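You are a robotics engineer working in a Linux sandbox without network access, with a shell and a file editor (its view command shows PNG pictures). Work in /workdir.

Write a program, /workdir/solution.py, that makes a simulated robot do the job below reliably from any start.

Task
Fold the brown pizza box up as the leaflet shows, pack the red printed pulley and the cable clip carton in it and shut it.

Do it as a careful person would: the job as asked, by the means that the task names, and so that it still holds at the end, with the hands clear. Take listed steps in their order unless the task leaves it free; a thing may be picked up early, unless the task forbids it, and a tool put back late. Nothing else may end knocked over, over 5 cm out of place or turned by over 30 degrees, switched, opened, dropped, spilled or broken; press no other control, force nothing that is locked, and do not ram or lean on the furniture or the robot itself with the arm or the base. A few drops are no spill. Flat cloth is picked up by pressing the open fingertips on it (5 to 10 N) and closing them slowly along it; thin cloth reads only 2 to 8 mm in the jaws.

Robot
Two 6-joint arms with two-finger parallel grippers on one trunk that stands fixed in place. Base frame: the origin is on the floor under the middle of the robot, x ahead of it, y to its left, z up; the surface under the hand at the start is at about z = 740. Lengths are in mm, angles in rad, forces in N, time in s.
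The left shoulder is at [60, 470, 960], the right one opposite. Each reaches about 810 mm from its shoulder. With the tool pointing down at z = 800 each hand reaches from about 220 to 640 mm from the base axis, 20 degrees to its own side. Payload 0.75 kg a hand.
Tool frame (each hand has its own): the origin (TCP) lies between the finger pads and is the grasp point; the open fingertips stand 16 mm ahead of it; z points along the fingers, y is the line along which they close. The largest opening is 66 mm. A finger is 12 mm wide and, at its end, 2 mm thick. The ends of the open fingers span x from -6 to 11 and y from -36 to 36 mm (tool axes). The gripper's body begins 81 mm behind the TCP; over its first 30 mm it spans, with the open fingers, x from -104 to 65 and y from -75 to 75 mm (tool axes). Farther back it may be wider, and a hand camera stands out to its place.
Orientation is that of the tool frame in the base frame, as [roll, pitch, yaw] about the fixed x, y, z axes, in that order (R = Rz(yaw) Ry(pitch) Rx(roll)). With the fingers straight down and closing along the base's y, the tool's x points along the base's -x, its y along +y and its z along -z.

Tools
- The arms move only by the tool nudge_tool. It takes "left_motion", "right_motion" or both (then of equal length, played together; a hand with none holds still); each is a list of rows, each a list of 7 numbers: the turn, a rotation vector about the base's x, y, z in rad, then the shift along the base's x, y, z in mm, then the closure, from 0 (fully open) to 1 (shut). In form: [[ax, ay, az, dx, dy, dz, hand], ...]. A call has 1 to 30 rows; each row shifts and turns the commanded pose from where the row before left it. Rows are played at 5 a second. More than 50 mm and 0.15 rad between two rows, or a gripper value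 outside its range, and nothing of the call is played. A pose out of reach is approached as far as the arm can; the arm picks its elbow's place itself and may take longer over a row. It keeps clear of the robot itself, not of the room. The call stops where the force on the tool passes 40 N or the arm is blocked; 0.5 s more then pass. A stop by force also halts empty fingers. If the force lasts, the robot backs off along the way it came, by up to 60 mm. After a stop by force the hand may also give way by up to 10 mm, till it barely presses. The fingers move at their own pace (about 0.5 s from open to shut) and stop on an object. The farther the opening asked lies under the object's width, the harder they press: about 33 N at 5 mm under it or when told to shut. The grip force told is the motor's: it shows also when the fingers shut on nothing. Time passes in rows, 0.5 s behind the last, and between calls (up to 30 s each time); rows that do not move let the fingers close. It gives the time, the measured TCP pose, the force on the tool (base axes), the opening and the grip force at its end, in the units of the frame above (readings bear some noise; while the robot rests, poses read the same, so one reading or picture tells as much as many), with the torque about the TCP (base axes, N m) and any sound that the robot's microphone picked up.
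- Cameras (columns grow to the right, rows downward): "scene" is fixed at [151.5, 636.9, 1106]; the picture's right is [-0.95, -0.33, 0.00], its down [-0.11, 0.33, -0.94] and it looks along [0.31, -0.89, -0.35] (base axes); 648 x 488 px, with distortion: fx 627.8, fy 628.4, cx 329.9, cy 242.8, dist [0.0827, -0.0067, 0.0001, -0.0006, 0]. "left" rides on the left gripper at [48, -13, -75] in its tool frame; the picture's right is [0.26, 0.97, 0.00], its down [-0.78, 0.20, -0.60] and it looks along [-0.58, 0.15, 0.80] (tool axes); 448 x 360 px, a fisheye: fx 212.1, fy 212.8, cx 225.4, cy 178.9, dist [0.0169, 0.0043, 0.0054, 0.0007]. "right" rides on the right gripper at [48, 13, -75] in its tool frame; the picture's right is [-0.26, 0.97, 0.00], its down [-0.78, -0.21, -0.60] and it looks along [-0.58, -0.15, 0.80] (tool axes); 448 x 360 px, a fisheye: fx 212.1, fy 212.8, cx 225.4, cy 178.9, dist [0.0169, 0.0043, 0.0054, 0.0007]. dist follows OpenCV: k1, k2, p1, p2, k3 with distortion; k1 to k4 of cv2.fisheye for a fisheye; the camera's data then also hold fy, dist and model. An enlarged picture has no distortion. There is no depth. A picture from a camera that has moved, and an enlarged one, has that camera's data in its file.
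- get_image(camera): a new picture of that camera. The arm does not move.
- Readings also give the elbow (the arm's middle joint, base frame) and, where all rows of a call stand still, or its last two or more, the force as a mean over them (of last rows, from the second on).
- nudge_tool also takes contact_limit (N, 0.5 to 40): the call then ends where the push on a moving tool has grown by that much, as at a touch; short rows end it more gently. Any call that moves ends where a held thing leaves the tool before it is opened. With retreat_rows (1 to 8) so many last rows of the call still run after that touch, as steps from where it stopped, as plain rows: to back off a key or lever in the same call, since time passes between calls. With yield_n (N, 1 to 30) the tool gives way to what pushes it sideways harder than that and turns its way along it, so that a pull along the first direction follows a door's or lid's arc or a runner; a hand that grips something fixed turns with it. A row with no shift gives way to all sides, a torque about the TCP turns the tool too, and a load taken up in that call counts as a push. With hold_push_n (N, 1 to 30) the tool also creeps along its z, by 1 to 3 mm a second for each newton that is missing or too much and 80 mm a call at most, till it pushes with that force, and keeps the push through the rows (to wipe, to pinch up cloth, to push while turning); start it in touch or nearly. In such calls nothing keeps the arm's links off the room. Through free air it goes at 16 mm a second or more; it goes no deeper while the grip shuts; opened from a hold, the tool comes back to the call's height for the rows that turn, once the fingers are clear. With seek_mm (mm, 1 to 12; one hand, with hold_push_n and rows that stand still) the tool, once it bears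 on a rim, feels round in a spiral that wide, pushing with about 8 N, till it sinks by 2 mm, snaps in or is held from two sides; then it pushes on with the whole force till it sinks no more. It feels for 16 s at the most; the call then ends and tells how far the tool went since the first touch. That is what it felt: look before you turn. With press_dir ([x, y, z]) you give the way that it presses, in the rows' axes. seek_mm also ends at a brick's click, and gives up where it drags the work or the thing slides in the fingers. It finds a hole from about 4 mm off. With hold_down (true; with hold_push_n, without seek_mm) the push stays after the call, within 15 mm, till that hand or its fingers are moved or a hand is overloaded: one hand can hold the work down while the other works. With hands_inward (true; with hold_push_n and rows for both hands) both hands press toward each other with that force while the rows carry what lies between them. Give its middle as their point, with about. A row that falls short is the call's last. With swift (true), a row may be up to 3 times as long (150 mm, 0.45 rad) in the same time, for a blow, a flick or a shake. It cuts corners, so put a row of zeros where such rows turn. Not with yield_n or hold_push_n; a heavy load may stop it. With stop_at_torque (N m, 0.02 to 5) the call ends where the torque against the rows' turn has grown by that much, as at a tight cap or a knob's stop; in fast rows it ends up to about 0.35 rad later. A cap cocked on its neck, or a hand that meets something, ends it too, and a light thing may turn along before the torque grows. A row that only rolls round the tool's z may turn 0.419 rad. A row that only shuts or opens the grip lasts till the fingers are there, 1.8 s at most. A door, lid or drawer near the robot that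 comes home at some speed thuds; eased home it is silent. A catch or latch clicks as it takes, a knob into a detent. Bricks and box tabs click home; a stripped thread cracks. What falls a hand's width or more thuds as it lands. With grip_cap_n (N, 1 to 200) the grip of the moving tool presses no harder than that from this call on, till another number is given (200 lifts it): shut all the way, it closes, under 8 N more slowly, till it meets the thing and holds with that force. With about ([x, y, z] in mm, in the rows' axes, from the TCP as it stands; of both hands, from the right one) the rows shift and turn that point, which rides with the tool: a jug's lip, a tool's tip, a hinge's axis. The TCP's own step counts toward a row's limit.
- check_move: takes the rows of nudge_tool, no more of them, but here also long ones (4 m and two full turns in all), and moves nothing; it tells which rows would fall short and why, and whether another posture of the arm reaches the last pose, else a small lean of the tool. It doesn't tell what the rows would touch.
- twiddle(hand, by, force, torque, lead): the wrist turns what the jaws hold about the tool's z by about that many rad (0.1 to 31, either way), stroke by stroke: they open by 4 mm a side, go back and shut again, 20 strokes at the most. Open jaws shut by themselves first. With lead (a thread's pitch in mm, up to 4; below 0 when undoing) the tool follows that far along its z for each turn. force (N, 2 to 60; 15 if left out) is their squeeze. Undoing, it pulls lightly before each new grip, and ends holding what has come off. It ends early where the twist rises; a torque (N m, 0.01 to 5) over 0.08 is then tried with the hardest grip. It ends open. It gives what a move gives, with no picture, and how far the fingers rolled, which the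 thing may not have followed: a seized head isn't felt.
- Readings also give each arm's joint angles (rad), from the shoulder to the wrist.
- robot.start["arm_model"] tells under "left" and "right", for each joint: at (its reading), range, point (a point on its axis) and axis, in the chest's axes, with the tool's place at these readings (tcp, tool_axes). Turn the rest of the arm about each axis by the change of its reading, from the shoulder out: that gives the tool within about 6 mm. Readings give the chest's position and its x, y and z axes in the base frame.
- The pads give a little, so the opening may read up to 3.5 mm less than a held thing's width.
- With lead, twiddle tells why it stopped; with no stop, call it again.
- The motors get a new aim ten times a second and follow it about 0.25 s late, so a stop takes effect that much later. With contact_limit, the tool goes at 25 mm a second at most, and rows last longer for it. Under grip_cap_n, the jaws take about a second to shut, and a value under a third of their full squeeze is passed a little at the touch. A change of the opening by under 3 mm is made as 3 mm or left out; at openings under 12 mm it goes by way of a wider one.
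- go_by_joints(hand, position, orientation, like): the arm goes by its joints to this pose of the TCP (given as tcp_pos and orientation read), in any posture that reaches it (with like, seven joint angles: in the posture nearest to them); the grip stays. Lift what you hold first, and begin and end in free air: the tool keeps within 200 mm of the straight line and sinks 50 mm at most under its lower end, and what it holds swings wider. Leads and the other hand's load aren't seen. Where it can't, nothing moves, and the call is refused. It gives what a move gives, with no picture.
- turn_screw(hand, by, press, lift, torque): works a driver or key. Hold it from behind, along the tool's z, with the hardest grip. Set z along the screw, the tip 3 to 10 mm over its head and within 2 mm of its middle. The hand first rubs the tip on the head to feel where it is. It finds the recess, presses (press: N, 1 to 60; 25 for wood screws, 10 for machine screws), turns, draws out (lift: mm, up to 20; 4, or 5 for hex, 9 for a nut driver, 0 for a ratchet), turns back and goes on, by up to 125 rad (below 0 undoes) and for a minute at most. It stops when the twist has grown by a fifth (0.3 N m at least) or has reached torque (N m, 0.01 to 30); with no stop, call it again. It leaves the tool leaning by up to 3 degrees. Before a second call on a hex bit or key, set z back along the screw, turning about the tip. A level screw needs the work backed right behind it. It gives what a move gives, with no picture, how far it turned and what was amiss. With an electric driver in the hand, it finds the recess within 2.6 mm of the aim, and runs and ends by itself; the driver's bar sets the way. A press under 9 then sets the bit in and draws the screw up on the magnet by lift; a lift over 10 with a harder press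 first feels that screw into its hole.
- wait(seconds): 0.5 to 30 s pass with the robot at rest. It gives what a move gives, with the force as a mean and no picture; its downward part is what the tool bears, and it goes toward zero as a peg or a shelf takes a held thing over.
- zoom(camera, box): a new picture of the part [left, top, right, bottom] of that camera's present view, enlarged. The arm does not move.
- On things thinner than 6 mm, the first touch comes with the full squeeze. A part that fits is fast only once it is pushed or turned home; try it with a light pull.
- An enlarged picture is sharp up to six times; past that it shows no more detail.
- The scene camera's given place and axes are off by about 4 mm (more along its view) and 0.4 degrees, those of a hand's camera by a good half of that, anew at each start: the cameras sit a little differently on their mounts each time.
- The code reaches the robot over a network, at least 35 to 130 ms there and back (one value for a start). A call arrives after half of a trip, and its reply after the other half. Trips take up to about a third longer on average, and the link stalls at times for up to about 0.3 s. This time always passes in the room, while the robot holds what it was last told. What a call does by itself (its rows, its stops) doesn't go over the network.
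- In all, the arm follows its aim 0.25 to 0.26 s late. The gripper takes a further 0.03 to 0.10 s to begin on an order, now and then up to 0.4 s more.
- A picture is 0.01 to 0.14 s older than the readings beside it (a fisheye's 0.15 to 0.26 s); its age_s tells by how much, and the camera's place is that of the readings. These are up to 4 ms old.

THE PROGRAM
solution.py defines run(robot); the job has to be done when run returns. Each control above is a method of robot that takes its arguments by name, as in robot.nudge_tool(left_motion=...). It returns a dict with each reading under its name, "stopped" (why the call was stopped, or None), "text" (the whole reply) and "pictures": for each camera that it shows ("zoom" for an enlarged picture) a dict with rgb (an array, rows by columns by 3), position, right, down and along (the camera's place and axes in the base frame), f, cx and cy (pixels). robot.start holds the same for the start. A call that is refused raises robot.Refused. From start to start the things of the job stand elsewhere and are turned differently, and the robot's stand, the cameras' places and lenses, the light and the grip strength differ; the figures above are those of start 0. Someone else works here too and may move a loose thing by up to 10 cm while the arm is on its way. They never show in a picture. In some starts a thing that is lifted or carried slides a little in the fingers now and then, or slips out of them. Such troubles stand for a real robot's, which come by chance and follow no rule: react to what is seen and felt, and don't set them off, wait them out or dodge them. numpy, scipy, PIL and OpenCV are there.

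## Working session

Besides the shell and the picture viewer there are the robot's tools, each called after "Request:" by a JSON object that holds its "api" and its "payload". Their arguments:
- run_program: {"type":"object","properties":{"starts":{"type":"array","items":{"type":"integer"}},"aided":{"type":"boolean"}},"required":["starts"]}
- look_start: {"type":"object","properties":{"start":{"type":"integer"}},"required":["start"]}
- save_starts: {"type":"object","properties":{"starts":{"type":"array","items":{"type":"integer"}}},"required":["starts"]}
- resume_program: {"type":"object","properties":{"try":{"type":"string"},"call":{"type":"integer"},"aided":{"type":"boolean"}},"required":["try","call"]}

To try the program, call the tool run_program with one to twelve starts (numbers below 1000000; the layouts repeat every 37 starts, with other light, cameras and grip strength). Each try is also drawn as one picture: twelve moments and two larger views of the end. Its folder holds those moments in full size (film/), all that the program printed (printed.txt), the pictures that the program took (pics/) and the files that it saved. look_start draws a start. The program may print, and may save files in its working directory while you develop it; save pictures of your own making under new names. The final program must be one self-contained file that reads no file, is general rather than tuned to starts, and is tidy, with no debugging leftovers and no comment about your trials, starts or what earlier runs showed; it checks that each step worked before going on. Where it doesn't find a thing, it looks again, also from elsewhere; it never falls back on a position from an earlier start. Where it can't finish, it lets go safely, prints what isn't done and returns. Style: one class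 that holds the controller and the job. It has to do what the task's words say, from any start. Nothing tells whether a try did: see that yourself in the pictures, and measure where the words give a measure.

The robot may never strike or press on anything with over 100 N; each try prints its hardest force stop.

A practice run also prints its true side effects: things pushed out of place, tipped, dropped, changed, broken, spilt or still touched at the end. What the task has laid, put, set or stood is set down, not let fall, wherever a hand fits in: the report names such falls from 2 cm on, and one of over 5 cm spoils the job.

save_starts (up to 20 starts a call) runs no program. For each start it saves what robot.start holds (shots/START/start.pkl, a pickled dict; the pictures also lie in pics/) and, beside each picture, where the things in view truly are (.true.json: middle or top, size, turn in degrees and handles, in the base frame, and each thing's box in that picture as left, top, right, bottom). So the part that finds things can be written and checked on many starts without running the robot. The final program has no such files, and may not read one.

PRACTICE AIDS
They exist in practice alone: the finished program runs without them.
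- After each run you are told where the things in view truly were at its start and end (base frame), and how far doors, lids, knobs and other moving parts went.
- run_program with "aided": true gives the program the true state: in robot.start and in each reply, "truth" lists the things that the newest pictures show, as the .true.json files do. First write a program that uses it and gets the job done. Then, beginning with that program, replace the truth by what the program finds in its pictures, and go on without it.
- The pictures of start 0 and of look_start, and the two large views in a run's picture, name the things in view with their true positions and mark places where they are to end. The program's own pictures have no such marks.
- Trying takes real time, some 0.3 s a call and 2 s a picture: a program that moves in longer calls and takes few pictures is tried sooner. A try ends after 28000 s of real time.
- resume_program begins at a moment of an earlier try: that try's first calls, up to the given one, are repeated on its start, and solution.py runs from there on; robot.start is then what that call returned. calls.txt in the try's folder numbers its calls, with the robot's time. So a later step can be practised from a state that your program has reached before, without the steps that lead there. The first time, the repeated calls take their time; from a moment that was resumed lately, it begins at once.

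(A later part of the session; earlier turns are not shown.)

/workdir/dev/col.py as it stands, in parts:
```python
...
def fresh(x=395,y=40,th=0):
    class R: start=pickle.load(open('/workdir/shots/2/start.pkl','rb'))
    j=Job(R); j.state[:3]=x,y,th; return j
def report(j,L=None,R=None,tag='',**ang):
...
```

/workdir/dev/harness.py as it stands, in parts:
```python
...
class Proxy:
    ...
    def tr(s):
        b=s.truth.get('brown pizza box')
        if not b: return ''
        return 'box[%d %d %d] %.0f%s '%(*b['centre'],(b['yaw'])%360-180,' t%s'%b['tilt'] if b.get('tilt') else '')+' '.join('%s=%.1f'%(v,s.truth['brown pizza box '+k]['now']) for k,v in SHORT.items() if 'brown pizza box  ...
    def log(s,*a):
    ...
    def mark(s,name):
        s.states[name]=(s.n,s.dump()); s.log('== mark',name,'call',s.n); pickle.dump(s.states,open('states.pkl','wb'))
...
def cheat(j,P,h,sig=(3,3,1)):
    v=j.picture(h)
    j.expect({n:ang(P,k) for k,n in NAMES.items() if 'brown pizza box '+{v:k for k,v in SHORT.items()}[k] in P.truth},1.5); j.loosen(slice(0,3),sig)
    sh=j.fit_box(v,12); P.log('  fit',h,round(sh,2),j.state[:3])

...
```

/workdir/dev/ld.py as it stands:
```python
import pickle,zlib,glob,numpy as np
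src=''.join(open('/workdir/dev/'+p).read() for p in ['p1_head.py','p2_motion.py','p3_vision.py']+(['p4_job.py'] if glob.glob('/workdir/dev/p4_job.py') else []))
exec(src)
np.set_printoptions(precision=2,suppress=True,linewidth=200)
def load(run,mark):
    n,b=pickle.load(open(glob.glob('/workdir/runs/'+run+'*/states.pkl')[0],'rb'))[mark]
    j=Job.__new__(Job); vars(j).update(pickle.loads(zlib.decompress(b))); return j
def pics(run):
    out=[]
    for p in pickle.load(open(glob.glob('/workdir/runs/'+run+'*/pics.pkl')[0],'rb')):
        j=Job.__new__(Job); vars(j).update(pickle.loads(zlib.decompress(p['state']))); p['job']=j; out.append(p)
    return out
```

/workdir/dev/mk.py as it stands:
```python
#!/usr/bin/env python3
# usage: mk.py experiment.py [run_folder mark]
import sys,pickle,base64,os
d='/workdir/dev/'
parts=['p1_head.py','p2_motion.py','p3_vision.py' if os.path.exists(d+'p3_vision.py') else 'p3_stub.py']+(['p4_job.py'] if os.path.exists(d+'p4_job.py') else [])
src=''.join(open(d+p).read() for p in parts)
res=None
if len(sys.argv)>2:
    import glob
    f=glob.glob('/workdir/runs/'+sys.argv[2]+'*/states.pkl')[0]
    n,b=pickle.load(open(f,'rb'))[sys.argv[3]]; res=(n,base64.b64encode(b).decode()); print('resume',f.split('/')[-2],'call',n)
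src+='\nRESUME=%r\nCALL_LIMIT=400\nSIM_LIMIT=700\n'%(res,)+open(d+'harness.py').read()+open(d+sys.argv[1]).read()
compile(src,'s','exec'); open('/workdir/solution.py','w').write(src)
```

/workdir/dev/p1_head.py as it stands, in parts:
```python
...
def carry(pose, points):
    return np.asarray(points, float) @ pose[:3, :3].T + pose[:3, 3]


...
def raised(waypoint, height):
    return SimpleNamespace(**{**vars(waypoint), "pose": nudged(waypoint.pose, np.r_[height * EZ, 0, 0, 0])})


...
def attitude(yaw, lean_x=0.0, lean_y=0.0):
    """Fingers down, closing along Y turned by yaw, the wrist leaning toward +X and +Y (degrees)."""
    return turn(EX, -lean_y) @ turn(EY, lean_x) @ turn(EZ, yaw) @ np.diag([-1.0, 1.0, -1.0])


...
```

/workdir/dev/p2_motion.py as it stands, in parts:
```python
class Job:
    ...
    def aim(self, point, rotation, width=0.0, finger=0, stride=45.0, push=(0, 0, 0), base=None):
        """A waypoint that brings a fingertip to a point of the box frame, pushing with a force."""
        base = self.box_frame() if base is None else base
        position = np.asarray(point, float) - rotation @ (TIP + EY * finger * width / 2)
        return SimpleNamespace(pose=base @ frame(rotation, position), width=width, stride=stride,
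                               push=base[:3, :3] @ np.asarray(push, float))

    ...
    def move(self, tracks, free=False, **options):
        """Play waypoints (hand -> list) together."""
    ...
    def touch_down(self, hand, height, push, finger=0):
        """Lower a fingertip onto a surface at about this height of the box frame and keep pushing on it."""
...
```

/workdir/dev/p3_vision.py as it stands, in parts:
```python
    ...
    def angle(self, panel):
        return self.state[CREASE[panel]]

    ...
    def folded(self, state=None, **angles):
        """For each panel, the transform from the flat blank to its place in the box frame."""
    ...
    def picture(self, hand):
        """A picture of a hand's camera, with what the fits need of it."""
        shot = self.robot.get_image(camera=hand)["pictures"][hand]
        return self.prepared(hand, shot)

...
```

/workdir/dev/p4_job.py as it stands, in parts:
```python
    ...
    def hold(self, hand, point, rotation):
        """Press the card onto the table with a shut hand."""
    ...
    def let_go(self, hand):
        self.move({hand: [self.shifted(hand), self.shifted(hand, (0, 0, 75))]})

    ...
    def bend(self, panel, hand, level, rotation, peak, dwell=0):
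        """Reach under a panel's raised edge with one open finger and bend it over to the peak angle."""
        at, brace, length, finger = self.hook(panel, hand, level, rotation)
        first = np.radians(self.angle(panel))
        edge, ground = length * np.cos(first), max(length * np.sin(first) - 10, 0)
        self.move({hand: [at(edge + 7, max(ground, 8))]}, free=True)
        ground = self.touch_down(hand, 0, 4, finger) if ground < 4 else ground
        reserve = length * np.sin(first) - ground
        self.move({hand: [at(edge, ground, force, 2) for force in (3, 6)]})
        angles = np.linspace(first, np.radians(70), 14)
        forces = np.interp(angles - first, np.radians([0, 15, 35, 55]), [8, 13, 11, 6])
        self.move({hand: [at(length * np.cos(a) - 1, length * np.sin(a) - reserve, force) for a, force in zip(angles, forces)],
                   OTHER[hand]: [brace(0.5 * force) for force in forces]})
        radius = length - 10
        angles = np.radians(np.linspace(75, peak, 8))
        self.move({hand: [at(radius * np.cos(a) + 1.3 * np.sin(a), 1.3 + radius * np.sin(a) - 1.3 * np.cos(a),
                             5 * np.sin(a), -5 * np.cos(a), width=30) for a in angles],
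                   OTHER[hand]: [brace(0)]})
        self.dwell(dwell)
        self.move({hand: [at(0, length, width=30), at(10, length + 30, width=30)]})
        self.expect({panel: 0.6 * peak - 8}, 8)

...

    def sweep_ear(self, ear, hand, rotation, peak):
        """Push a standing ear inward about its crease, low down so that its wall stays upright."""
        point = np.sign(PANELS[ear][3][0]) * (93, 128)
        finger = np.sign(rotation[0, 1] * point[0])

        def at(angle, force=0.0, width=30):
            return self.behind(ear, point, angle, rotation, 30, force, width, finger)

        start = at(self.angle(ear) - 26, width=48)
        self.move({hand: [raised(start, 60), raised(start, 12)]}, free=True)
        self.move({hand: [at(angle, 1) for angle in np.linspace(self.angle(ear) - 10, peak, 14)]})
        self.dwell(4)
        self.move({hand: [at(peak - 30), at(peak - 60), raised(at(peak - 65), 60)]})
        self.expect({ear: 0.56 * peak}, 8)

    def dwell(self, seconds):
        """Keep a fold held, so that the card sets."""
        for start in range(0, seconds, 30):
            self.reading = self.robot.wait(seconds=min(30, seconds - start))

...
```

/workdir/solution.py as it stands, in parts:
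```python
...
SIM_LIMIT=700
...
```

```bash
cd /workdir/dev; cat >> p4_job.py <<'E'

    def on_lid(self, back, lid, point, rotation, width=0.0, side=0, force=0.0, along=0.0, off=0.0):
        """A waypoint at which a fingertip bears on the lid's outside, at X and a distance from its crease."""
        pose = self.folded(back=back, lid=lid)["lid"]
        return self.aim(carry(pose, (point[0], -135.7 - point[1], -off)), rotation, width, side * np.sign(rotation[1, 1]),
                        push=pose[:3, :3] @ (0, along, force))
E
cat > t6.py <<'E'
from col import *
j=fresh(378,150,0)
tray=dict(front=90,rim=85,inner=95,near_wall=89,far_wall=89,near_front_ear=90,far_front_ear=90,near_back_ear=78,far_back_ear=78,near_wing=102,far_wing=102,flap=52)
print('flap retreat')
R=attitude(-5,-20,-5)
for hy in (-205,-170):
  for p in ((15,-298,40),(15,-308,70),(15,-330,70)):
    report(j,j.aim((15,hy,2.6),attitude(-90,0,30)),j.aim(p,R,30,np.sign(-R[1,1])),str((hy,p)))
print('holder')
for a in ((-90,0,15),(-90,0,20),(-90,0,30),(90,0,20),(90,0,30),(0,0,20),(0,0,25),(0,0,30)):
  for Y in (0,20,35):
    report(j,j.aim((0,Y,2.6),attitude(*a)),None,str((a,Y)),**tray,back=90,lid=28)
print('sweep')
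for b,l in ((0,0),(30,10),(60,5),(90,0),(90,30)):
  for lean in (-45,-55):
    report(j,j.aim((0,20,2.6),attitude(-90,0,20)),j.on_lid(b,l,(0,150),attitude(0,0,lean),66,-1),str((b,l,lean)),**tray,back=b,lid=l)
E
python3 t6.py
```

```text
flap retreat
(-205, (15, -298, 40)) | l q[ 0.9  1.   1.2  0.5  0.7 -1. ] reach 537 minx 201 z 43 | r q[ 0.9  0.5  1.8 -0.4  0.6  1.3] reach 415 minx 153 z 98 | hands (1, bracket, rail)
(-205, (15, -308, 70)) | l q[ 0.9  1.   1.2  0.5  0.7 -1. ] reach 537 minx 201 z 43 | r q[ 0.9  0.4  1.9 -0.4  0.6  1.2] reach 410 minx 143 z 128 | hands (1, bracket, rail)
(-205, (15, -330, 70)) | l q[ 0.9  1.   1.2  0.5  0.7 -1. ] reach 537 minx 201 z 43 | r q[ 0.8  0.4  1.9 -0.4  0.6  1.2] reach 394 minx 141 z 128 | hands (6, bracket, rail)
(-170, (15, -298, 40)) | l q[ 0.9  0.9  1.3  0.6  0.6 -1.2] reach 510 minx 203 z 43 | r q[ 0.9  0.5  1.8 -0.4  0.6  1.3] reach 415 minx 153 z 98 | hands (10, bracket, rail)
(-170, (15, -308, 70)) | l q[ 0.9  0.9  1.3  0.6  0.6 -1.2] reach 510 minx 203 z 43 | r q[ 0.9  0.4  1.9 -0.4  0.6  1.2] reach 410 minx 143 z 128 | hands (18, bracket, rail)
(-170, (15, -330, 70)) | l q[ 0.9  0.9  1.3  0.6  0.6 -1.2] reach 510 minx 203 z 43 | r q[ 0.8  0.4  1.9 -0.4  0.6  1.2] reach 394 minx 141 z 128 | hands (39, bracket, rail)
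holder
((-90, 0, 15), 0) | l q[ 0.7  0.6  1.8  0.4  0.6 -1.2] reach 416 minx 193 z 66 card(1, body, flap)
((-90, 0, 15), 20) | l q[ 0.7  0.6  1.9  0.4  0.6 -1.2] reach 403 minx 193 z 66 card(1, bracket, lid)
((-90, 0, 15), 35) | l q[ 0.6  0.5  1.9  0.4  0.6 -1.3] reach 394 minx 194 z 66 card(1, bracket, lid)
((-90, 0, 20), 0) | l q[ 0.7  0.6  1.9  0.6  0.5 -1.4] reach 405 minx 196 z 59 card(0, bracket, lid)
((-90, 0, 20), 20) | l q[ 0.6  0.6  1.9  0.6  0.5 -1.4] reach 393 minx 196 z 59 card(1, bracket, lid)
((-90, 0, 20), 35) | l q[ 0.6  0.5  2.   0.6  0.5 -1.5] reach 384 minx 196 z 59 card(0, bracket, flap)
((-90, 0, 30), 0) | l q[ 0.6  0.6  2.   1.   0.5 -1.9] reach 385 minx 204 z 43 card(1, cam, rim)
((-90, 0, 30), 20) | l q[ 0.6  0.6  2.   1.   0.5 -1.9] reach 374 minx 205 z 43 card(1, bracket, flap)
((-90, 0, 30), 35) | l q[ 0.5  0.5  2.   1.   0.5 -2. ] reach 367 minx 206 z 43 card(1, bracket, flap)
((90, 0, 20), 0) | l q[0.7 0.6 1.9 0.6 0.5 1.7] reach 400 minx 197 z 75 card(8, body, flap)
((90, 0, 20), 20) | l q[0.6 0.6 1.9 0.6 0.5 1.7] reach 388 minx 197 z 75 card(27, body, flap)
((90, 0, 20), 35) | l q[0.6 0.5 2.  0.6 0.5 1.6] reach 380 minx 198 z 75 card(31, rail, rim)
((90, 0, 30), 0) | l q[0.6 0.6 2.  1.  0.5 1.2] reach 382 minx 206 z 49 card(14, rail, rim)
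((90, 0, 30), 20) | l q[0.5 0.6 2.  1.1 0.5 1.2] reach 371 minx 207 z 49 card(19, rail, rim)
((90, 0, 30), 35) | l q[0.5 0.6 2.  1.1 0.5 1.1] reach 364 minx 209 z 49 card(26, rail, front)
((0, 0, 20), 0) | l q[0.7 0.6 1.9 0.6 0.5 0.2] reach 406 minx 198 z 64 card(4, body, flap)
((0, 0, 20), 20) | l q[0.6 0.6 1.9 0.6 0.5 0.1] reach 394 minx 199 z 64 card(23, body, flap)
((0, 0, 20), 35) | l q[0.6 0.5 2.  0.6 0.5 0.1] reach 385 minx 199 z 64 card(31, rail, rim)
((0, 0, 25), 0) | l q[ 0.6  0.6  1.9  0.8  0.5 -0. ] reach 396 minx 202 z 55 card(13, rail, front)
((0, 0, 25), 20) | l q[ 0.6  0.6  2.   0.8  0.5 -0.1] reach 384 minx 203 z 55 card(22, rail, rim)
((0, 0, 25), 35) | l q[ 0.5  0.5  2.   0.8  0.5 -0.2] reach 376 minx 204 z 55 card(27, cam, rim)
((0, 0, 30), 0) | l q[ 0.6  0.6  2.   1.   0.5 -0.3] reach 387 minx 207 z 46 card(8, rail, front)
((0, 0, 30), 20) | l q[ 0.5  0.6  2.   1.   0.5 -0.4] reach 376 minx 208 z 46 card(18, rail, front)
((0, 0, 30), 35) | l q[ 0.5  0.6  2.   1.   0.5 -0.4] reach 369 minx 209 z 46 card(22, cam, rim)
sweep
(0, 0, -45) | l q[ 0.6  0.6  1.9  0.6  0.5 -1.4] reach 393 minx 196 z 59 card(15, cam, rim) | r q[ 0.6  0.6  2.   1.5  0.6 -0.7] reach 384 minx 214 z 36 card(43, rail, flap) | hands (217, bracket, finger)
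(0, 0, -55) | l q[ 0.6  0.6  1.9  0.6  0.5 -1.4] reach 393 minx 196 z 59 card(15, cam, rim) | r q[ 0.5  0.7  2.   1.7  0.8 -1. ] reach 374 minx 229 z 19 card(42, cam, flap) | hands (224, bracket, finger)
(30, 10, -45) | l q[ 0.6  0.6  1.9  0.6  0.5 -1.4] reach 393 minx 196 z 59 card(15, cam, rim) | r q[ 0.7  0.4  1.8  1.1  0.7 -0.1] reach 412 minx 162 z 157 card(42, cam, flap) | hands (152, bracket, finger)
(30, 10, -55) | l q[ 0.6  0.6  1.9  0.6  0.5 -1.4] reach 393 minx 196 z 59 card(15, cam, rim) | r q[ 0.6  0.4  1.9  1.4  0.8 -0.5] reach 392 minx 169 z 140 card(47, cam, flap) | hands (162, bracket, finger)
(60, 5, -45) | l q[ 0.6  0.6  1.9  0.6  0.5 -1.4] reach 393 minx 196 z 59 card(15, cam, rim) | r q[0.8 0.4 1.6 0.8 0.8 0.3] reach 470 minx 156 z 215 card(58, cam, flap) | hands (102, bracket, finger)
(60, 5, -55) | l q[ 0.6  0.6  1.9  0.6  0.5 -1.4] reach 393 minx 196 z 59 card(15, cam, rim) | r q[ 0.7  0.4  1.7  1.2  0.7 -0.1] reach 445 minx 157 z 198 card(66, cam, flap) | hands (113, bracket, finger)
(90, 0, -45) | l q[ 0.6  0.6  1.9  0.6  0.5 -1.4] reach 393 minx 196 z 59 card(15, cam, rim) | r q[0.9 0.6 1.1 0.6 0.8 0.6] reach 539 minx 168 z 236 card(76, cam, flap) | hands (49, bracket, finger)
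(90, 0, -55) | l q[ 0.6  0.6  1.9  0.6  0.5 -1.4] reach 393 minx 196 z 59 card(15, cam, rim) | r q[0.9 0.6 1.3 1.  0.7 0.3] reach 511 minx 166 z 219 card(78, cam, lid) | hands (55, bracket, finger)
(90, 30, -45) | l q[ 0.6  0.6  1.9  0.6  0.5 -1.4] reach 393 minx 196 z 59 card(1, bracket, lid) | r q[1.  0.9 0.6 0.5 1.  0.8] reach 592 minx 183 z 217 card(82, cam, lid) | hands (0, bracket, finger)
(90, 30, -55) | l q[ 0.6  0.6  1.9  0.6  0.5 -1.4] reach 393 minx 196 z 59 card(1, bracket, lid) | r q[0.9 0.8 0.9 0.8 0.7 0.5] reach 564 minx 179 z 200 card(84, cam, lid) | hands (1, bracket, finger)
```

```bash
cd /workdir/dev; cat > t6.py <<'E'
from col import *
j=fresh(378,150,0)
tray=dict(front=90,rim=85,inner=95,near_wall=89,far_wall=89,near_front_ear=90,far_front_ear=90,near_back_ear=78,far_back_ear=78)
B=attitude(90,0,35)
print('wings')
for hy,ky in ((-215,-235),(-222,-235),(-225,-245)):
  for sg,R in ((1,attitude(-95,5,-28)),(-1,attitude(-85,-5,-22))):
    f=np.sign(R[0,1]*sg)
    L=j.aim((-15*sg,hy,2.6),B)
    report(j,L,j.aim((sg*113-sg*28,ky+15*sg,22),R,66,f),str((hy,ky))+' shot',**tray)
    report(j,L,j.aim((sg*47,ky,10),R,30,f),str((hy,ky))+' over')
    report(j,L,j.aim((sg*80,ky,70),R,30,f),str((hy,ky))+' up')
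print('flap')
for R in (attitude(-5,-20,-5),attitude(-5,-15,-20),attitude(-5,-10,-25)):
 for hy in (-215,):
  for p,w in (((15,-345,3),66),((15,-310,36),66),((15,-285,30),30),((15,-330,50),30)):
    report(j,j.aim((15,hy,2.6),B),j.aim(p,R,w,np.sign(-R[1,1])),str((hy,p)),**tray,near_wing=102,far_wing=102)
E
python3 t6.py
```

```text
wings
(-215, -235) shot | l q[0.9 0.9 1.3 0.8 0.5 1.9] reach 510 minx 188 z 35 card(12, bracket, near back ear) | r q[0.7 0.8 1.5 0.6 0.8 1.9] reach 489 minx 230 z 75 card(84, bracket, flap) | hands (9, cam, finger)
(-215, -235) over | l q[0.9 0.9 1.3 0.8 0.5 1.9] reach 510 minx 188 z 35 | r q[0.7 0.7 1.6 0.7 0.7 1.8] reach 464 minx 223 z 61 | hands (27, finger, finger)
(-215, -235) up | l q[0.9 0.9 1.3 0.8 0.5 1.9] reach 510 minx 188 z 35 | r q[0.6 0.7 1.4 0.6 0.9 1.9] reach 492 minx 225 z 121 | hands (33, cam, finger)
(-215, -235) shot | l q[0.9 1.  1.2 0.7 0.6 1.9] reach 528 minx 204 z 35 card(12, bracket, far back ear) | r q[0.9 0.5 2.  0.5 0.4 1.9] reach 379 minx 151 z 90 card(95, rail, flap) | hands (35, cam, finger)
(-215, -235) over | l q[0.9 1.  1.2 0.7 0.6 1.9] reach 528 minx 204 z 35 | r q[0.8 0.6 1.9 0.5 0.4 1.9] reach 403 minx 167 z 76 | hands (26, cam, rail)
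(-215, -235) up | l q[0.9 1.  1.2 0.7 0.6 1.9] reach 528 minx 204 z 35 | r q[0.9 0.4 2.  0.4 0.5 2.1] reach 385 minx 128 z 136 | hands (48, rail, finger)
(-222, -235) shot | l q[0.9 0.9 1.3 0.7 0.5 1.9] reach 515 minx 188 z 35 card(8, bracket, near back ear) | r q[0.7 0.8 1.5 0.6 0.8 1.9] reach 489 minx 230 z 75 card(84, bracket, flap) | hands (3, cam, finger)
(-222, -235) over | l q[0.9 0.9 1.3 0.7 0.5 1.9] reach 515 minx 188 z 35 | r q[0.7 0.7 1.6 0.7 0.7 1.8] reach 464 minx 223 z 61 | hands (22, finger, finger)
(-222, -235) up | l q[0.9 0.9 1.3 0.7 0.5 1.9] reach 515 minx 188 z 35 | r q[0.6 0.7 1.4 0.6 0.9 1.9] reach 492 minx 225 z 121 | hands (30, cam, finger)
(-222, -235) shot | l q[0.9 1.  1.2 0.7 0.6 2. ] reach 534 minx 204 z 35 card(8, bracket, far back ear) | r q[0.9 0.5 2.  0.5 0.4 1.9] reach 379 minx 151 z 90 card(95, rail, flap) | hands (29, cam, finger)
(-222, -235) over | l q[0.9 1.  1.2 0.7 0.6 2. ] reach 534 minx 204 z 35 | r q[0.8 0.6 1.9 0.5 0.4 1.9] reach 403 minx 167 z 76 | hands (19, cam, rail)
(-222, -235) up | l q[0.9 1.  1.2 0.7 0.6 2. ] reach 534 minx 204 z 35 | r q[0.9 0.4 2.  0.4 0.5 2.1] reach 385 minx 128 z 136 | hands (41, rail, finger)
(-225, -245) shot | l q[0.9 0.9 1.3 0.7 0.5 2. ] reach 518 minx 188 z 35 card(6, bracket, near back ear) | r q[0.6 0.7 1.5 0.7 0.8 1.8] reach 483 minx 230 z 75 card(87, rail, lid) | hands (9, cam, finger)
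(-225, -245) over | l q[0.9 0.9 1.3 0.7 0.5 2. ] reach 518 minx 188 z 35 | r q[0.6 0.7 1.6 0.7 0.7 1.7] reach 458 minx 224 z 61 | hands (27, finger, finger)
(-225, -245) up | l q[0.9 0.9 1.3 0.7 0.5 2. ] reach 518 minx 188 z 35 | r q[0.6 0.7 1.5 0.6 0.9 1.9] reach 486 minx 225 z 121 | hands (33, cam, finger)
(-225, -245) shot | l q[0.9 1.  1.2 0.7 0.6 2. ] reach 536 minx 203 z 35 card(6, bracket, far back ear) | r q[0.8 0.5 2.  0.6 0.4 1.8] reach 372 minx 151 z 90 card(96, rail, flap) | hands (35, cam, finger)
(-225, -245) over | l q[0.9 1.  1.2 0.7 0.6 2. ] reach 536 minx 203 z 35 | r q[0.8 0.6 1.9 0.5 0.4 1.9] reach 396 minx 167 z 76 | hands (26, cam, rail)
(-225, -245) up | l q[0.9 1.  1.2 0.7 0.6 2. ] reach 536 minx 203 z 35 | r q[0.9 0.4 2.  0.4 0.5 2.1] reach 377 minx 127 z 136 | hands (48, rail, finger)
flap
(-215, (15, -345, 3)) | l q[0.9 1.  1.2 0.7 0.6 1.9] reach 528 minx 204 z 35 card(12, bracket, far back ear) | r q[ 0.8  0.5  1.9 -0.5  0.4  1.4] reach 393 minx 166 z 63 card(27, cam, near wing) | hands (31, cam, rail)
(-215, (15, -310, 36)) | l q[0.9 1.  1.2 0.7 0.6 1.9] reach 528 minx 204 z 35 card(12, bracket, far back ear) | r q[ 0.9  0.5  1.8 -0.4  0.6  1.3] reach 420 minx 154 z 96 card(55, cam, near wing) | hands (10, cam, finger)
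(-215, (15, -285, 30)) | l q[0.9 1.  1.2 0.7 0.6 1.9] reach 528 minx 204 z 35 card(12, bracket, far back ear) | r q[ 0.9  0.6  1.8 -0.4  0.6  1.3] reach 424 minx 156 z 88 card(47, cam, near wing) | hands (9, cam, rail)
(-215, (15, -330, 50)) | l q[0.9 1.  1.2 0.7 0.6 1.9] reach 528 minx 204 z 35 card(12, bracket, far back ear) | r q[ 0.8  0.4  1.9 -0.4  0.5  1.3] reach 391 minx 148 z 108 card(71, cam, near wing) | hands (54, cam, rail)
(-215, (15, -345, 3)) | l q[0.9 1.  1.2 0.7 0.6 1.9] reach 528 minx 204 z 35 card(12, bracket, far back ear) | r q[0.7 0.5 2.  0.4 0.2 0.4] reach 368 minx 176 z 67 card(55, cam, near wing) | hands (63, cam, rail)
(-215, (15, -310, 36)) | l q[0.9 1.  1.2 0.7 0.6 1.9] reach 528 minx 204 z 35 card(12, bracket, far back ear) | r q[0.8 0.5 1.9 0.2 0.3 0.7] reach 391 minx 162 z 100 card(71, cam, near wing) | hands (26, cam, finger)
(-215, (15, -285, 30)) | l q[0.9 1.  1.2 0.7 0.6 1.9] reach 528 minx 204 z 35 card(12, bracket, far back ear) | r q[0.8 0.5 1.9 0.2 0.3 0.7] reach 396 minx 166 z 87 card(57, cam, near wing) | hands (35, cam, finger)
(-215, (15, -330, 50)) | l q[0.9 1.  1.2 0.7 0.6 1.9] reach 528 minx 204 z 35 card(12, bracket, far back ear) | r q[0.7 0.4 2.  0.3 0.3 0.6] reach 367 minx 156 z 107 card(92, cam, near wing) | hands (79, cam, finger)
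(-215, (15, -345, 3)) | l q[0.9 1.  1.2 0.7 0.6 1.9] reach 528 minx 204 z 35 card(12, bracket, far back ear) | r q[ 0.6  0.5  2.   0.9  0.3 -0. ] reach 371 minx 187 z 65 card(69, cam, near wing) | hands (69, cam, finger)
(-215, (15, -310, 36)) | l q[0.9 1.  1.2 0.7 0.6 1.9] reach 528 minx 204 z 35 card(12, bracket, far back ear) | r q[0.7 0.5 1.9 0.6 0.4 0.3] reach 392 minx 172 z 98 card(81, cam, near wing) | hands (31, cam, finger)
(-215, (15, -285, 30)) | l q[0.9 1.  1.2 0.7 0.6 1.9] reach 528 minx 204 z 35 card(12, bracket, far back ear) | r q[0.7 0.5 1.9 0.6 0.4 0.3] reach 396 minx 177 z 84 card(65, cam, near wing) | hands (40, cam, finger)
(-215, (15, -330, 50)) | l q[0.9 1.  1.2 0.7 0.6 1.9] reach 528 minx 204 z 35 card(12, bracket, far back ear) | r q[0.6 0.4 2.  0.7 0.4 0.2] reach 370 minx 167 z 104 card(102, cam, near wing) | hands (83, cam, finger)
```

```bash
cd /workdir/dev; cat > e24.py <<'E'
CALL_LIMIT=200; SIM_LIMIT=460
def experiment(j,P):
    R=attitude(0,0,-45)
    j.move({'right':[j.aim((0,-350,70),attitude(0,-10,-20),66,-1),j.aim((0,-345,40),R,66,-1)],'left':[j.aim((0,-100,130),attitude(-45,0,25)),j.aim((0,25,110),attitude(0,0,27))]},free=True)
    j.hold('left',(0,25),attitude(0,0,27))
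    cheat(j,P,'right')
    j.move({'right':[j.aim((0,-322,9),R,66,-1)]},free=True)
    g=j.touch_down('right',0,4,-1)
    j.move({'right':[j.aim((0,-298,g),R,66,-1,6,push=(0,3,-2))]})
    P.mark('scoop')
    def up(wp): return raised(wp,g)
    for seg in (((2,0,160,2,3),(5,2,157,3,3),(9,4,155,3,3),(13,7,155,4,3)),((18,10,155,4,3),(24,11,153,4,2),(32,9,150,3,1),(40,7,148,3,0)),((50,6,146,2,0),(60,6,145,2,0),(70,6,145,2,0),(80,6,145,2,0),(90,6,145,2,0)),((90,14,145,3,0),(90,22,145,3,0),(90,30,145,3,0))):
        j.move({'right':[up(j.on_lid(b,l,(0,s),attitude(0,0,-45-b/9),66,-1,f,a)) for b,l,s,f,a in seg]})
        j.picture('right')
    j.dwell(8)
    P.mark('backup')
    j.move({'right':[up(j.on_lid(b,l,(0,145),attitude(0,0,-55),66,-1)) for b,l in ((90,15),(80,5),(65,5),(50,0))]+[j.on_lid(45,0,(0,215),attitude(0,0,-55),66,-1)]})
    j.let_go('left')
    cheat(j,P,'right'); cheat(j,P,'left')
    P.mark('back')
E
./mk.py e24.py 044 flap
```

```text
resume 044_start10 call 229
```

Request:
{"api": "resume_program", "payload": {"try": "044_start10", "call": 229, "aided": true}}

```text
start 10: the program ran to its end; ended at 443 s after 11 calls; force stops 1, the hardest at 40 N; side effects: order box is still touched; picture: runs/045_start10/film.png
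truly, at the start (base frame, mm): brown pizza box middle [323.0, -103.0, 741.0], turned 148.0 degrees; red printed pulley middle [548.0, 37.0, 748.0], turned 163.0 degrees; brown pizza box inside top [322.0, -105.0, 743.0], turned 148.0 degrees; cable clip carton middle [538.0, -215.0, 748.0], turned -80.0 degrees; brown pizza box right front ear middle [292.0, 48.0, 741.0], turned to -0.0 degrees (shut 90.0, open 0.0); brown pizza box inner wall middle [411.0, 38.0, 741.0], turned to -0.0 degrees (shut 90.0, open 0.0); brown pizza box wall top middle [396.0, 15.0, 741.0], turned to -0.0 degrees (shut 90.0, open 0.0); brown pizza box front wall middle [381.0, -9.0, 741.0], turned to -0.0 degrees (shut 90.0, open 0.0); brown pizza box left back ear middle [354.0, -253.0, 741.0], turned to 0.0 degrees (shut 90.0, open 0.0); brown pizza box left side middle [413.0, -159.0, 741.0], turned to -0.0 degrees (shut 90.0, open 0.0); brown pizza box back wall middle [264.0, -198.0, 741.0], turned to -0.0 degrees (shut 90.0, open 0.0); brown pizza box right side middle [233.0, -47.0, 741.0], turned to 0.0 degrees (shut 90.0, open 0.0); brown pizza box left front ear middle [472.0, -64.0, 741.0], turned to -0.0 degrees (shut 90.0, open 0.0); brown pizza box left lid wing middle [288.0, -341.0, 741.0], turned to 0.0 degrees (shut 90.0, open 0.0); brown pizza box lid middle [208.0, -288.0, 741.0], turned to -0.0 degrees (shut 90.0, open 0.0); red scrap tray middle [455.0, 295.0, 754.0], turned -90.0 degrees
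truly, at the end (base frame, mm): brown pizza box middle [368.0, 144.0, 741.0], turned -177.0 degrees; red printed pulley middle [548.0, 37.0, 748.0], turned 163.0 degrees; brown pizza box inside top [368.0, 143.0, 743.0], turned -177.0 degrees; cable clip carton middle [538.0, -215.0, 748.0], turned -80.0 degrees; brown pizza box lid flap middle [387.0, -166.0, 757.0], turned to 52.2 degrees (shut 90.0, open 0.0); brown pizza box inner wall middle [364.0, 224.0, 767.0], turned to 96.0 degrees (shut 90.0, open 0.0); brown pizza box front wall middle [363.0, 231.0, 766.0], turned to 89.4 degrees (shut 90.0, open 0.0); brown pizza box wall top middle [363.0, 228.0, 791.0], turned to 83.1 degrees (shut 90.0, open 0.0); brown pizza box left front ear middle [416.0, 231.0, 767.0], turned to 89.6 degrees (shut 90.0, open 0.0); brown pizza box right front ear middle [311.0, 224.0, 767.0], turned to 89.6 degrees (shut 90.0, open 0.0); brown pizza box left side middle [450.0, 149.0, 766.0], turned to 88.8 degrees (shut 90.0, open 0.0); brown pizza box lid middle [381.0, -73.0, 741.0], turned to -0.0 degrees (shut 90.0, open 0.0); brown pizza box right side middle [287.0, 139.0, 766.0], turned to 89.0 degrees (shut 90.0, open 0.0); brown pizza box left lid wing middle [454.0, -72.0, 760.0], turned to 102.4 degrees (shut 90.0, open 0.0); brown pizza box right lid wing middle [309.0, -80.0, 760.0], turned to 102.6 degrees (shut 90.0, open 0.0); brown pizza box left back ear middle [429.0, 59.0, 767.0], turned to 78.9 degrees (shut 90.0, open 0.0)
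truly, parts that move: brown pizza box right front ear turns from 90 (shut) to 0 (open) degrees: -0 at the start, -0 to 89.6 on the way, 89.6 at the end; brown pizza box inner wall turns from 90 (shut) to 0 (open) degrees: -0 at the start, -0 to 96 on the way, 96 at the end; brown pizza box wall top turns from 90 (shut) to 0 (open) degrees: -0 at the start, -0 to 83.1 on the way, 83.1 at the end; brown pizza box front wall turns from 90 (shut) to 0 (open) degrees: -0 at the start, -0 to 89.5 on the way, 89.4 at the end; brown pizza box left back ear turns from 90 (shut) to 0 (open) degrees: 0 at the start, 0 to 79 on the way, 78.9 at the end; brown pizza box left side turns from 90 (shut) to 0 (open) degrees: -0 at the start, -0 to 88.9 on the way, 88.8 at the end; brown pizza box back wall turns from 90 (shut) to 0 (open) degrees: -0 at the start, -0.2 to 0.1 on the way, 0.1 at the end; brown pizza box right side turns from 90 (shut) to 0 (open) degrees: 0 at the start, 0 to 89.2 on the way, 89 at the end
EXC Trouble('stopped in row 4 (right hand): the force on the tool passed its limit at 40 N (the readings are from after the stop); the commanded pose is now the measured one')
```

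```bash
cd /workdir; ./lj 045
```

```text
045_start10
#230 432s L tip[5.9 22.8 116.6] lag[5.4 -2.1 6.7] F[3.6 -2.5 -1.1] w0 R tip[4.6 -317.3 68.5] lag[4.4 4 4.9] F[-2.5 -0.7 2.4] w66 b[366 146] 3 nW=102.6 fW=102.4 FL=52.2
#231 433s L tip[-1.5 27 15.1] lag[-1.6 1.9 1.2] F[1 -0.2 1.8] w0 b[366 146] 3 fW=102.4 FL=52.2
#232 434s L tip[-0.8 25.6 4.7] lag[-0.9 0.6 2] F[-5.4 5.3 13.3] w0 b[368 144] 3 fW=102.4 FL=52.2
#233 436s L tip[-0.8 25.7 4.7] lag[-0.1 0.1 0] F[2.1 -1.6 10.1] w0 b[368 144] 3 fW=102.4 FL=52.2
#234 437s L tip[-0.7 25.7 4.6] lag[0 0.2 -0.1] F[0.5 -1 27] w0 b[368 144] 3 fW=102.4 FL=52.2
#235 438s L tip[-0.7 25.7 4.6] lag[0 0.2 -0.1] F[1 0.1 20.8] w0 b[368 144] 3 fW=102.4 FL=52.2
#236 pic right b[368 144] 3 fW=102.4 FL=52.2
 fit right 0.77 [377.6 144.2 3.5]
#237 439s R tip[0.6 -295.6 33.9] lag[0.6 2.8 1.4] F[-3.1 -1.9 1.8] w66 b[368 144] 3 nW=102.6 fW=102.4 FL=52.2
#238 440s R tip[1.5 -297.7 26.3] lag[1.4 0.9 2.7] F[-5.3 -2.6 12.9] w65 b[368 144] 3 nW=102.6 fW=102.4 FL=52.2
#239 442s R tip[1.6 -297.8 26.3] lag[0.1 -0.1 -0.1] F[-3.3 -4.2 11.6] w65 b[368 144] 3 nW=102.6 fW=102.4 FL=52.2
#240 443s R tip[7 -288.1 26.4] lag[6.6 -13.6 -0.1] F[0.4 1.2 0.2] w66 b[368 144] 3 nW=102.6 fW=102.4 FL=52.2 !! stopped in row 4 (right hand): the force on the tool passed its limit at 40 N (the readi
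Traceback (most recent call last):
 File "solution.py", line 754, in run
 try: experiment(j,P)
 ~~~~~~~~~~^^^^^
 File "solution.py", line 795, in experiment
 j.move({'right':[j.aim((0,-298,g),R,66,-1,6,push=(0,3,-2))]})
 ~~~~~~^^^^^^^^^^^^^^^^^^^^^^^^^^^^^^^^^^^^^^^^^^^^^^^^^^^^^^^
 File "solution.py", line 279, in move
 raise Trouble(self.reading["stopped"] or "a hand fell short of its way")
<run_path>.Trouble: stopped in row 4 (right hand): the force on the tool passed its limit at 40 N (the readings are from after the stop); the commanded pose is now the measured one
08:35:35
```

```bash
cd /workdir/dev; cat >> p4_job.py <<'E'

    def against(self, panel, point, rotation, width=0.0, side=0, force=0.0, off=0.0, stride=45.0, **angles):
        """A waypoint at which a fingertip (the one toward side * Y) bears on a panel's outside at these crease angles."""
        pose = self.folded(**angles)[panel]
        return self.aim(carry(pose, (*point, -off)), rotation, width, side * np.sign(rotation[1, 1]), stride, force * pose[:3, 2])
E
cat > e24.py <<'E'
CALL_LIMIT=200; SIM_LIMIT=460
def experiment(j,P):
    R=attitude(0,0,-45)
    j.move({'right':[j.aim((0,-350,70),attitude(0,-10,-20),66,-1),j.aim((0,-345,40),R,66,-1)],'left':[j.aim((0,-100,130),attitude(-45,0,25)),j.aim((0,25,110),attitude(0,0,27))]},free=True)
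    j.hold('left',(0,25),attitude(0,0,27))
    cheat(j,P,'right')
    F=j.angle('flap')
    j.move({'right':[j.against('flap',(0,-314),R,66,-1,off=4)]},free=True)
    P.mark('scoop')
    for seg in (((0,0,10,3),(2,1,15,4),(5,3,18,5),(9,5,18,5),(13,7,18,5)),((18,10,18,5),(24,11,18,5),(31,9,15,4),(38,7,12,4),(44,7,12,4))):
        j.move({'right':[j.against('flap',(0,-314),R,66,-1,f,back=b,lid=l,flap=F+d) for b,l,d,f in seg]})
        j.picture('right')
    j.move({'right':[j.against('flap',(0,-314),R,66,-1,0,back=b,lid=0,flap=F,off=o) for b,o in ((38,0),(28,0),(18,3),(10,10))]+[j.against('lid',(0,-284),R,66,-1,back=8,lid=0)]})
    j.picture('right')
    for seg in (((15,0,1),(22,2,1),(32,4,2),(40,6,2)),((50,6,2),(60,6,2),(70,6,2),(80,6,2),(90,6,2)),((90,14,3),(90,22,3),(90,30,3))):
        j.move({'right':[j.against('lid',(0,-281),attitude(0,0,-45-b/9),66,-1,f,back=b,lid=l) for b,l,f in seg]})
        j.picture('right')
    j.dwell(8)
    P.mark('backup')
    j.move({'right':[j.on_lid(b,l,(0,145),attitude(0,0,-55),66,-1) for b,l in ((90,15),(80,5),(65,5),(50,0))]+[j.on_lid(45,0,(0,215),attitude(0,0,-55),66,-1)]})
    j.let_go('left')
    cheat(j,P,'right'); cheat(j,P,'left')
    P.mark('back')
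E
./mk.py e24.py 044 flap
```

```text
resume 044_start10 call 229
```

Request:
{"api": "resume_program", "payload": {"try": "044_start10", "call": 229, "aided": true}}

```text
start 10: the program ran to its end; ended at 462 s after 25 calls; force stops 0; side effects: none; picture: runs/046_start10/film.png
truly, at the start (base frame, mm): brown pizza box middle [323.0, -103.0, 741.0], turned 148.0 degrees; red printed pulley middle [548.0, 37.0, 748.0], turned 163.0 degrees; brown pizza box inside top [322.0, -105.0, 743.0], turned 148.0 degrees; cable clip carton middle [538.0, -215.0, 748.0], turned -80.0 degrees; brown pizza box right front ear middle [292.0, 48.0, 741.0], turned to -0.0 degrees (shut 90.0, open 0.0); brown pizza box inner wall middle [411.0, 38.0, 741.0], turned to -0.0 degrees (shut 90.0, open 0.0); brown pizza box wall top middle [396.0, 15.0, 741.0], turned to -0.0 degrees (shut 90.0, open 0.0); brown pizza box front wall middle [381.0, -9.0, 741.0], turned to -0.0 degrees (shut 90.0, open 0.0); brown pizza box left back ear middle [354.0, -253.0, 741.0], turned to 0.0 degrees (shut 90.0, open 0.0); brown pizza box left side middle [413.0, -159.0, 741.0], turned to -0.0 degrees (shut 90.0, open 0.0); brown pizza box back wall middle [264.0, -198.0, 741.0], turned to -0.0 degrees (shut 90.0, open 0.0); brown pizza box right side middle [233.0, -47.0, 741.0], turned to 0.0 degrees (shut 90.0, open 0.0); brown pizza box left front ear middle [472.0, -64.0, 741.0], turned to -0.0 degrees (shut 90.0, open 0.0); brown pizza box left lid wing middle [288.0, -341.0, 741.0], turned to 0.0 degrees (shut 90.0, open 0.0); brown pizza box lid middle [208.0, -288.0, 741.0], turned to -0.0 degrees (shut 90.0, open 0.0); red scrap tray middle [455.0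, 295.0, 754.0], turned -90.0 degrees
truly, at the end (base frame, mm): brown pizza box middle [368.0, 144.0, 741.0], turned -177.0 degrees; red printed pulley middle [548.0, 37.0, 748.0], turned 163.0 degrees; brown pizza box inside top [369.0, 142.0, 743.0], turned -177.0 degrees; cable clip carton middle [538.0, -215.0, 748.0], turned -80.0 degrees; brown pizza box wall top middle [364.0, 228.0, 791.0], turned to 83.1 degrees (shut 90.0, open 0.0); brown pizza box inner wall middle [364.0, 224.0, 767.0], turned to 96.0 degrees (shut 90.0, open 0.0); brown pizza box front wall middle [363.0, 231.0, 766.0], turned to 89.4 degrees (shut 90.0, open 0.0); brown pizza box left side middle [450.0, 149.0, 766.0], turned to 88.8 degrees (shut 90.0, open 0.0); brown pizza box right front ear middle [311.0, 224.0, 767.0], turned to 89.6 degrees (shut 90.0, open 0.0); brown pizza box lid flap middle [384.0, -126.0, 855.0], turned to 52.4 degrees (shut 90.0, open 0.0); brown pizza box right side middle [287.0, 139.0, 766.0], turned to 88.8 degrees (shut 90.0, open 0.0); brown pizza box left back ear middle [428.0, 59.0, 767.0], turned to 79.4 degrees (shut 90.0, open 0.0); brown pizza box right back ear middle [319.0, 52.0, 767.0], turned to 78.0 degrees (shut 90.0, open 0.0); red scrap tray middle [455.0, 295.0, 754.0], turned -90.0 degrees; brown pizza box back wall middle [375.0, 33.0, 742.0], turned to 0.6 degrees (shut 90.0, open 0.0); brown pizza box lid middle [380.0, -58.0, 789.0], turned to 34.1 degrees (shut 90.0, open 0.0)
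truly, parts that move: brown pizza box right front ear turns from 90 (shut) to 0 (open) degrees: -0 at the start, -0 to 89.6 on the way, 89.6 at the end; brown pizza box inner wall turns from 90 (shut) to 0 (open) degrees: -0 at the start, -0 to 96 on the way, 96 at the end; brown pizza box wall top turns from 90 (shut) to 0 (open) degrees: -0 at the start, -0 to 83.1 on the way, 83.1 at the end; brown pizza box front wall turns from 90 (shut) to 0 (open) degrees: -0 at the start, -0 to 89.4 on the way, 89.4 at the end; brown pizza box left back ear turns from 90 (shut) to 0 (open) degrees: 0 at the start, 0 to 79.4 on the way, 79.4 at the end; brown pizza box left side turns from 90 (shut) to 0 (open) degrees: -0 at the start, -0 to 88.8 on the way, 88.8 at the end; brown pizza box back wall turns from 90 (shut) to 0 (open) degrees: -0 at the start, -0 to 13.1 on the way, 0.6 at the end; brown pizza box right side turns from 90 (shut) to 0 (open) degrees: 0 at the start, 0 to 89 on the way, 88.8 at the end
```

```bash
cd /workdir; ./lj 046
```

```text
046_start10
#230 432s L tip[6 23.2 116.6] lag[5.5 -1.8 6.7] F[4.1 -2.3 -1.6] w0 R tip[5.1 -318 69.1] lag[4.8 3.2 5.5] F[-3.5 -1.2 1.3] w66 b[366 146] 3 nW=102.6 fW=102.4 FL=52.2
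#231 433s L tip[-1.5 27 15.3] lag[-1.5 1.9 1.3] F[1 -0.3 2.8] w0 b[366 146] 3 nW=102.6 fW=102.4 FL=52.2
#232 434s L tip[1.1 25.8 4.8] lag[0.9 0.8 2.2] F[-7.3 6.3 16.1] w0 b[368 144] 3 nW=102.6 fW=102.4 FL=52.2
#233 436s L tip[1.1 25.7 4.8] lag[-0 -0.1 0] F[-1.5 0.7 11] w0 b[368 144] 3 nW=102.6 fW=102.4 FL=52.2
#234 437s L tip[1.2 25.8 4.7] lag[0.1 0 -0.1] F[1.1 0.3 27.4] w0 b[368 144] 3 nW=102.6 fW=102.4 FL=52.2
#235 438s L tip[1.3 25.8 4.7] lag[0.1 0 -0.1] F[-2 -1 22.4] w0 b[368 144] 3 nW=102.6 fW=102.4 FL=52.2
#236 pic right b[368 144] 3 fW=102.4 FL=52.2
 fit right 0.78 [377.6 143.6 3.4]
#237 440s R tip[-0.3 -285.2 32.8] lag[-0.3 3.5 0.5] F[-3.5 -1.8 1.7] w66 b[368 144] 3 nW=102.6 fW=102.4 FL=52.2
== mark scoop call 237
#238 441s R tip[-1 -264.1 105.5] lag[-1.1 1.2 -1.2] F[-0 -3.8 -1.7] w66 b[368 144] 3 LID=14.0 nW=102.6 fW=102.4 FL=54.7
#239 pic right b[368 144] 3 LID=14.0 nW=102.6 fW=102.4 FL=54.7
#240 443s R tip[-6 -192.1 196.6] lag[-5.9 3.8 -3.1] F[-4.1 -3.3 -0.4] w66 b[368 144] 3 LID=43.2 nW=102.6 fW=102.4 FL=58.3
#241 pic right b[368 144] 3 LID=43.3 nW=102.6 fW=102.4 FL=58.5
#242 445s R tip[-3.8 -257.4 52.4] lag[-3.8 1.6 1.6] F[-3.6 -1.8 2.8] w66 b[368 144] 3 LID=14.6 nW=102.5 fW=102.4 FL=52.3
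#243 pic right b[368 144] 3 LID=14.6 nW=102.5 fW=102.4 FL=52.3
#244 446s R tip[-4.3 -202.9 160.3] lag[-4.4 1.7 -1.1] F[-0.1 0.2 -5] w66 b[368 144] 3 LID=39.7 nW=102.5 fW=102.4 FL=52.1
#245 pic right b[368 144] 3 LID=39.8 nW=102.5 fW=102.4 FL=52.1
#246 448s R tip[-5.1 -50.3 216.6] lag[-5.1 3.6 -5.2] F[-3.7 -5.3 0.7] w66 b[368 144] 3 BW=13.1 LID=90.0 nW=102.5 FL=52.4
#247 pic right b[368 144] 3 BW=13.0 LID=90.0 FL=52.6
#248 449s R tip[-8 7.9 194.2] lag[-8 4.2 -9.4] F[-5.7 -6 -0.4] w66 b[368 144] 3 BW=0.6 LID=34.1 fW=102.3
#249 pic right b[368 144] 3 BW=0.6 LID=34.1 fW=102.3
#250 458s L tip[-0.2 25.8 4.8] lag[-0 0.2 0] F[0.3 -1.1 21.4] w0 R tip[-7.2 8.7 195] lag[-7.3 5 -8.7] F[-3.8 -3.6 0.1] w66 b[368 144] 3 BW=0.6 LID=34.1 fW=102.3
== mark backup call 250
#251 461s R tip[1.8 -257.1 214.9] lag[1.6 -1.8 0.7] F[4 2 -1.3] w66 b[368 144] 3 BW=0.6 fW=102.3 FL=52.4
#252 462s L tip[1 25 78.1] lag[1.3 -0.6 -1.6] F[0 0.4 -3.2] w0 b[368 144] 3 BW=0.6 LID=34.1 FL=52.4
#253 pic right b[368 144] 3 BW=0.6 LID=34.1 fW=102.3 FL=52.4
 fit right 0.93 [378 145.7 3.3]
#254 pic left b[368 144] 3 BW=0.6 LID=34.1 FL=52.4
 fit left 0.88 [373.7 142.2 4.1]
== mark back call 254
08:37:27
```

```bash
cd /workdir/dev; python3 - <<'E'
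s=open('p4_job.py').read()
s=s.replace("def sweep_ear(self, ear, hand, rotation, peak):","def sweep_ear(self, ear, hand, rotation, peak, dwell=4):").replace("        self.dwell(4)\n","        self.dwell(dwell)\n")
open('p4_job.py','w').write(s)
s=open('e24.py').read()
s=s.replace("""    j.move({'right':[j.aim((0,-350,70),attitude(0,-10,-20),66,-1),j.aim((0,-345,40),R,66,-1)],'left':[j.aim((0,-100,130),attitude(-45,0,25)),j.aim((0,25,110),attitude(0,0,27))]},free=True)
    j.hold('left',(0,25),attitude(0,0,27))
""","""    j.move({'right':[j.aim((0,-350,70),attitude(0,-10,-20),66,-1),j.aim((0,-250,120),attitude(-90,0,-35),66,-1)],'left':[j.aim((0,-100,130),attitude(-45,0,25)),j.aim((0,25,110),attitude(0,0,27))]},free=True)
    j.hold('left',(0,25),attitude(0,0,27))
    cheat(j,P,'right')
    for ear in ('near back ear','far back ear'):
        j.sweep_ear(ear,'right',attitude(-90,0,-35),155,8)
    j.move({'right':[j.aim((0,-250,130),attitude(-45,0,-35),66,-1),j.aim((0,-345,90),R,66,-1),j.aim((0,-345,40),R,66,-1)]},free=True)
    P.mark('ears')
""")
open('e24.py','w').write(s)
s=open('harness.py').read()
s=s.replace("if 'brown pizza box '+k in s.fresh and abs(","if 'brown pizza box '+k in s.fresh and abs(")
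open('harness.py','w').write(s)
E
sed -i 's/(nS|fS|nFE|fFE|nBE|fBE|FW|WT|IW)/(nS|fS|nFE|fFE|FW|WT|IW|nW|fW)/' ../lj
./mk.py e24.py 044 flap
```

```text
resume 044_start10 call 229
```

Request:
{"api": "resume_program", "payload": {"try": "044_start10", "call": 229, "aided": true}}

```text
start 10: the program ran to its end; ended at 497 s after 35 calls; force stops 0; side effects: none; picture: runs/047_start10/film.png
truly, at the start (base frame, mm): brown pizza box middle [323.0, -103.0, 741.0], turned 148.0 degrees; red printed pulley middle [548.0, 37.0, 748.0], turned 163.0 degrees; brown pizza box inside top [322.0, -105.0, 743.0], turned 148.0 degrees; cable clip carton middle [538.0, -215.0, 748.0], turned -80.0 degrees; brown pizza box right front ear middle [292.0, 48.0, 741.0], turned to -0.0 degrees (shut 90.0, open 0.0); brown pizza box inner wall middle [411.0, 38.0, 741.0], turned to -0.0 degrees (shut 90.0, open 0.0); brown pizza box wall top middle [396.0, 15.0, 741.0], turned to -0.0 degrees (shut 90.0, open 0.0); brown pizza box front wall middle [381.0, -9.0, 741.0], turned to -0.0 degrees (shut 90.0, open 0.0); brown pizza box left back ear middle [354.0, -253.0, 741.0], turned to 0.0 degrees (shut 90.0, open 0.0); brown pizza box left side middle [413.0, -159.0, 741.0], turned to -0.0 degrees (shut 90.0, open 0.0); brown pizza box back wall middle [264.0, -198.0, 741.0], turned to -0.0 degrees (shut 90.0, open 0.0); brown pizza box right side middle [233.0, -47.0, 741.0], turned to 0.0 degrees (shut 90.0, open 0.0); brown pizza box left front ear middle [472.0, -64.0, 741.0], turned to -0.0 degrees (shut 90.0, open 0.0); brown pizza box left lid wing middle [288.0, -341.0, 741.0], turned to 0.0 degrees (shut 90.0, open 0.0); brown pizza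 box lid middle [208.0, -288.0, 741.0], turned to -0.0 degrees (shut 90.0, open 0.0); red scrap tray middle [455.0, 295.0, 754.0], turned -90.0 degrees
truly, at the end (base frame, mm): brown pizza box middle [368.0, 144.0, 741.0], turned -177.0 degrees; red printed pulley middle [548.0, 37.0, 748.0], turned 163.0 degrees; brown pizza box inside top [368.0, 142.0, 743.0], turned -177.0 degrees; cable clip carton middle [538.0, -215.0, 748.0], turned -80.0 degrees; brown pizza box wall top middle [364.0, 227.0, 791.0], turned to 83.1 degrees (shut 90.0, open 0.0); brown pizza box lid flap middle [380.0, -58.0, 933.0], turned to 49.3 degrees (shut 90.0, open 0.0); brown pizza box inner wall middle [364.0, 223.0, 767.0], turned to 96.0 degrees (shut 90.0, open 0.0); brown pizza box front wall middle [363.0, 230.0, 766.0], turned to 89.4 degrees (shut 90.0, open 0.0); brown pizza box right front ear middle [311.0, 224.0, 767.0], turned to 89.6 degrees (shut 90.0, open 0.0); brown pizza box left side middle [450.0, 149.0, 766.0], turned to 88.8 degrees (shut 90.0, open 0.0); brown pizza box right side middle [287.0, 139.0, 766.0], turned to 88.9 degrees (shut 90.0, open 0.0); brown pizza box left back ear middle [428.0, 65.0, 767.0], turned to 93.1 degrees (shut 90.0, open 0.0); brown pizza box right back ear middle [319.0, 59.0, 766.0], turned to 93.7 degrees (shut 90.0, open 0.0); brown pizza box lid middle [378.0, -21.0, 844.0], turned to 15.1 degrees (shut 90.0, open 0.0); brown pizza box back wall middle [374.0, 39.0, 758.0], turned to 43.1 degrees (shut 90.0, open 0.0); red scrap tray middle [455.0, 295.0, 754.0], turned -90.0 degrees
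truly, parts that move: brown pizza box right front ear turns from 90 (shut) to 0 (open) degrees: -0 at the start, -0 to 89.6 on the way, 89.6 at the end; brown pizza box inner wall turns from 90 (shut) to 0 (open) degrees: -0 at the start, -0 to 96 on the way, 96 at the end; brown pizza box wall top turns from 90 (shut) to 0 (open) degrees: -0 at the start, -0 to 83.1 on the way, 83.1 at the end; brown pizza box front wall turns from 90 (shut) to 0 (open) degrees: -0 at the start, -0 to 89.4 on the way, 89.4 at the end; brown pizza box left back ear turns from 90 (shut) to 0 (open) degrees: 0 at the start, 0 to 156.5 on the way, 93.1 at the end; brown pizza box left side turns from 90 (shut) to 0 (open) degrees: -0 at the start, -0 to 88.8 on the way, 88.8 at the end; brown pizza box back wall turns from 90 (shut) to 0 (open) degrees: -0 at the start, -0 to 90.6 on the way, 43.1 at the end; brown pizza box right side turns from 90 (shut) to 0 (open) degrees: 0 at the start, 0 to 89 on the way, 88.9 at the end
```

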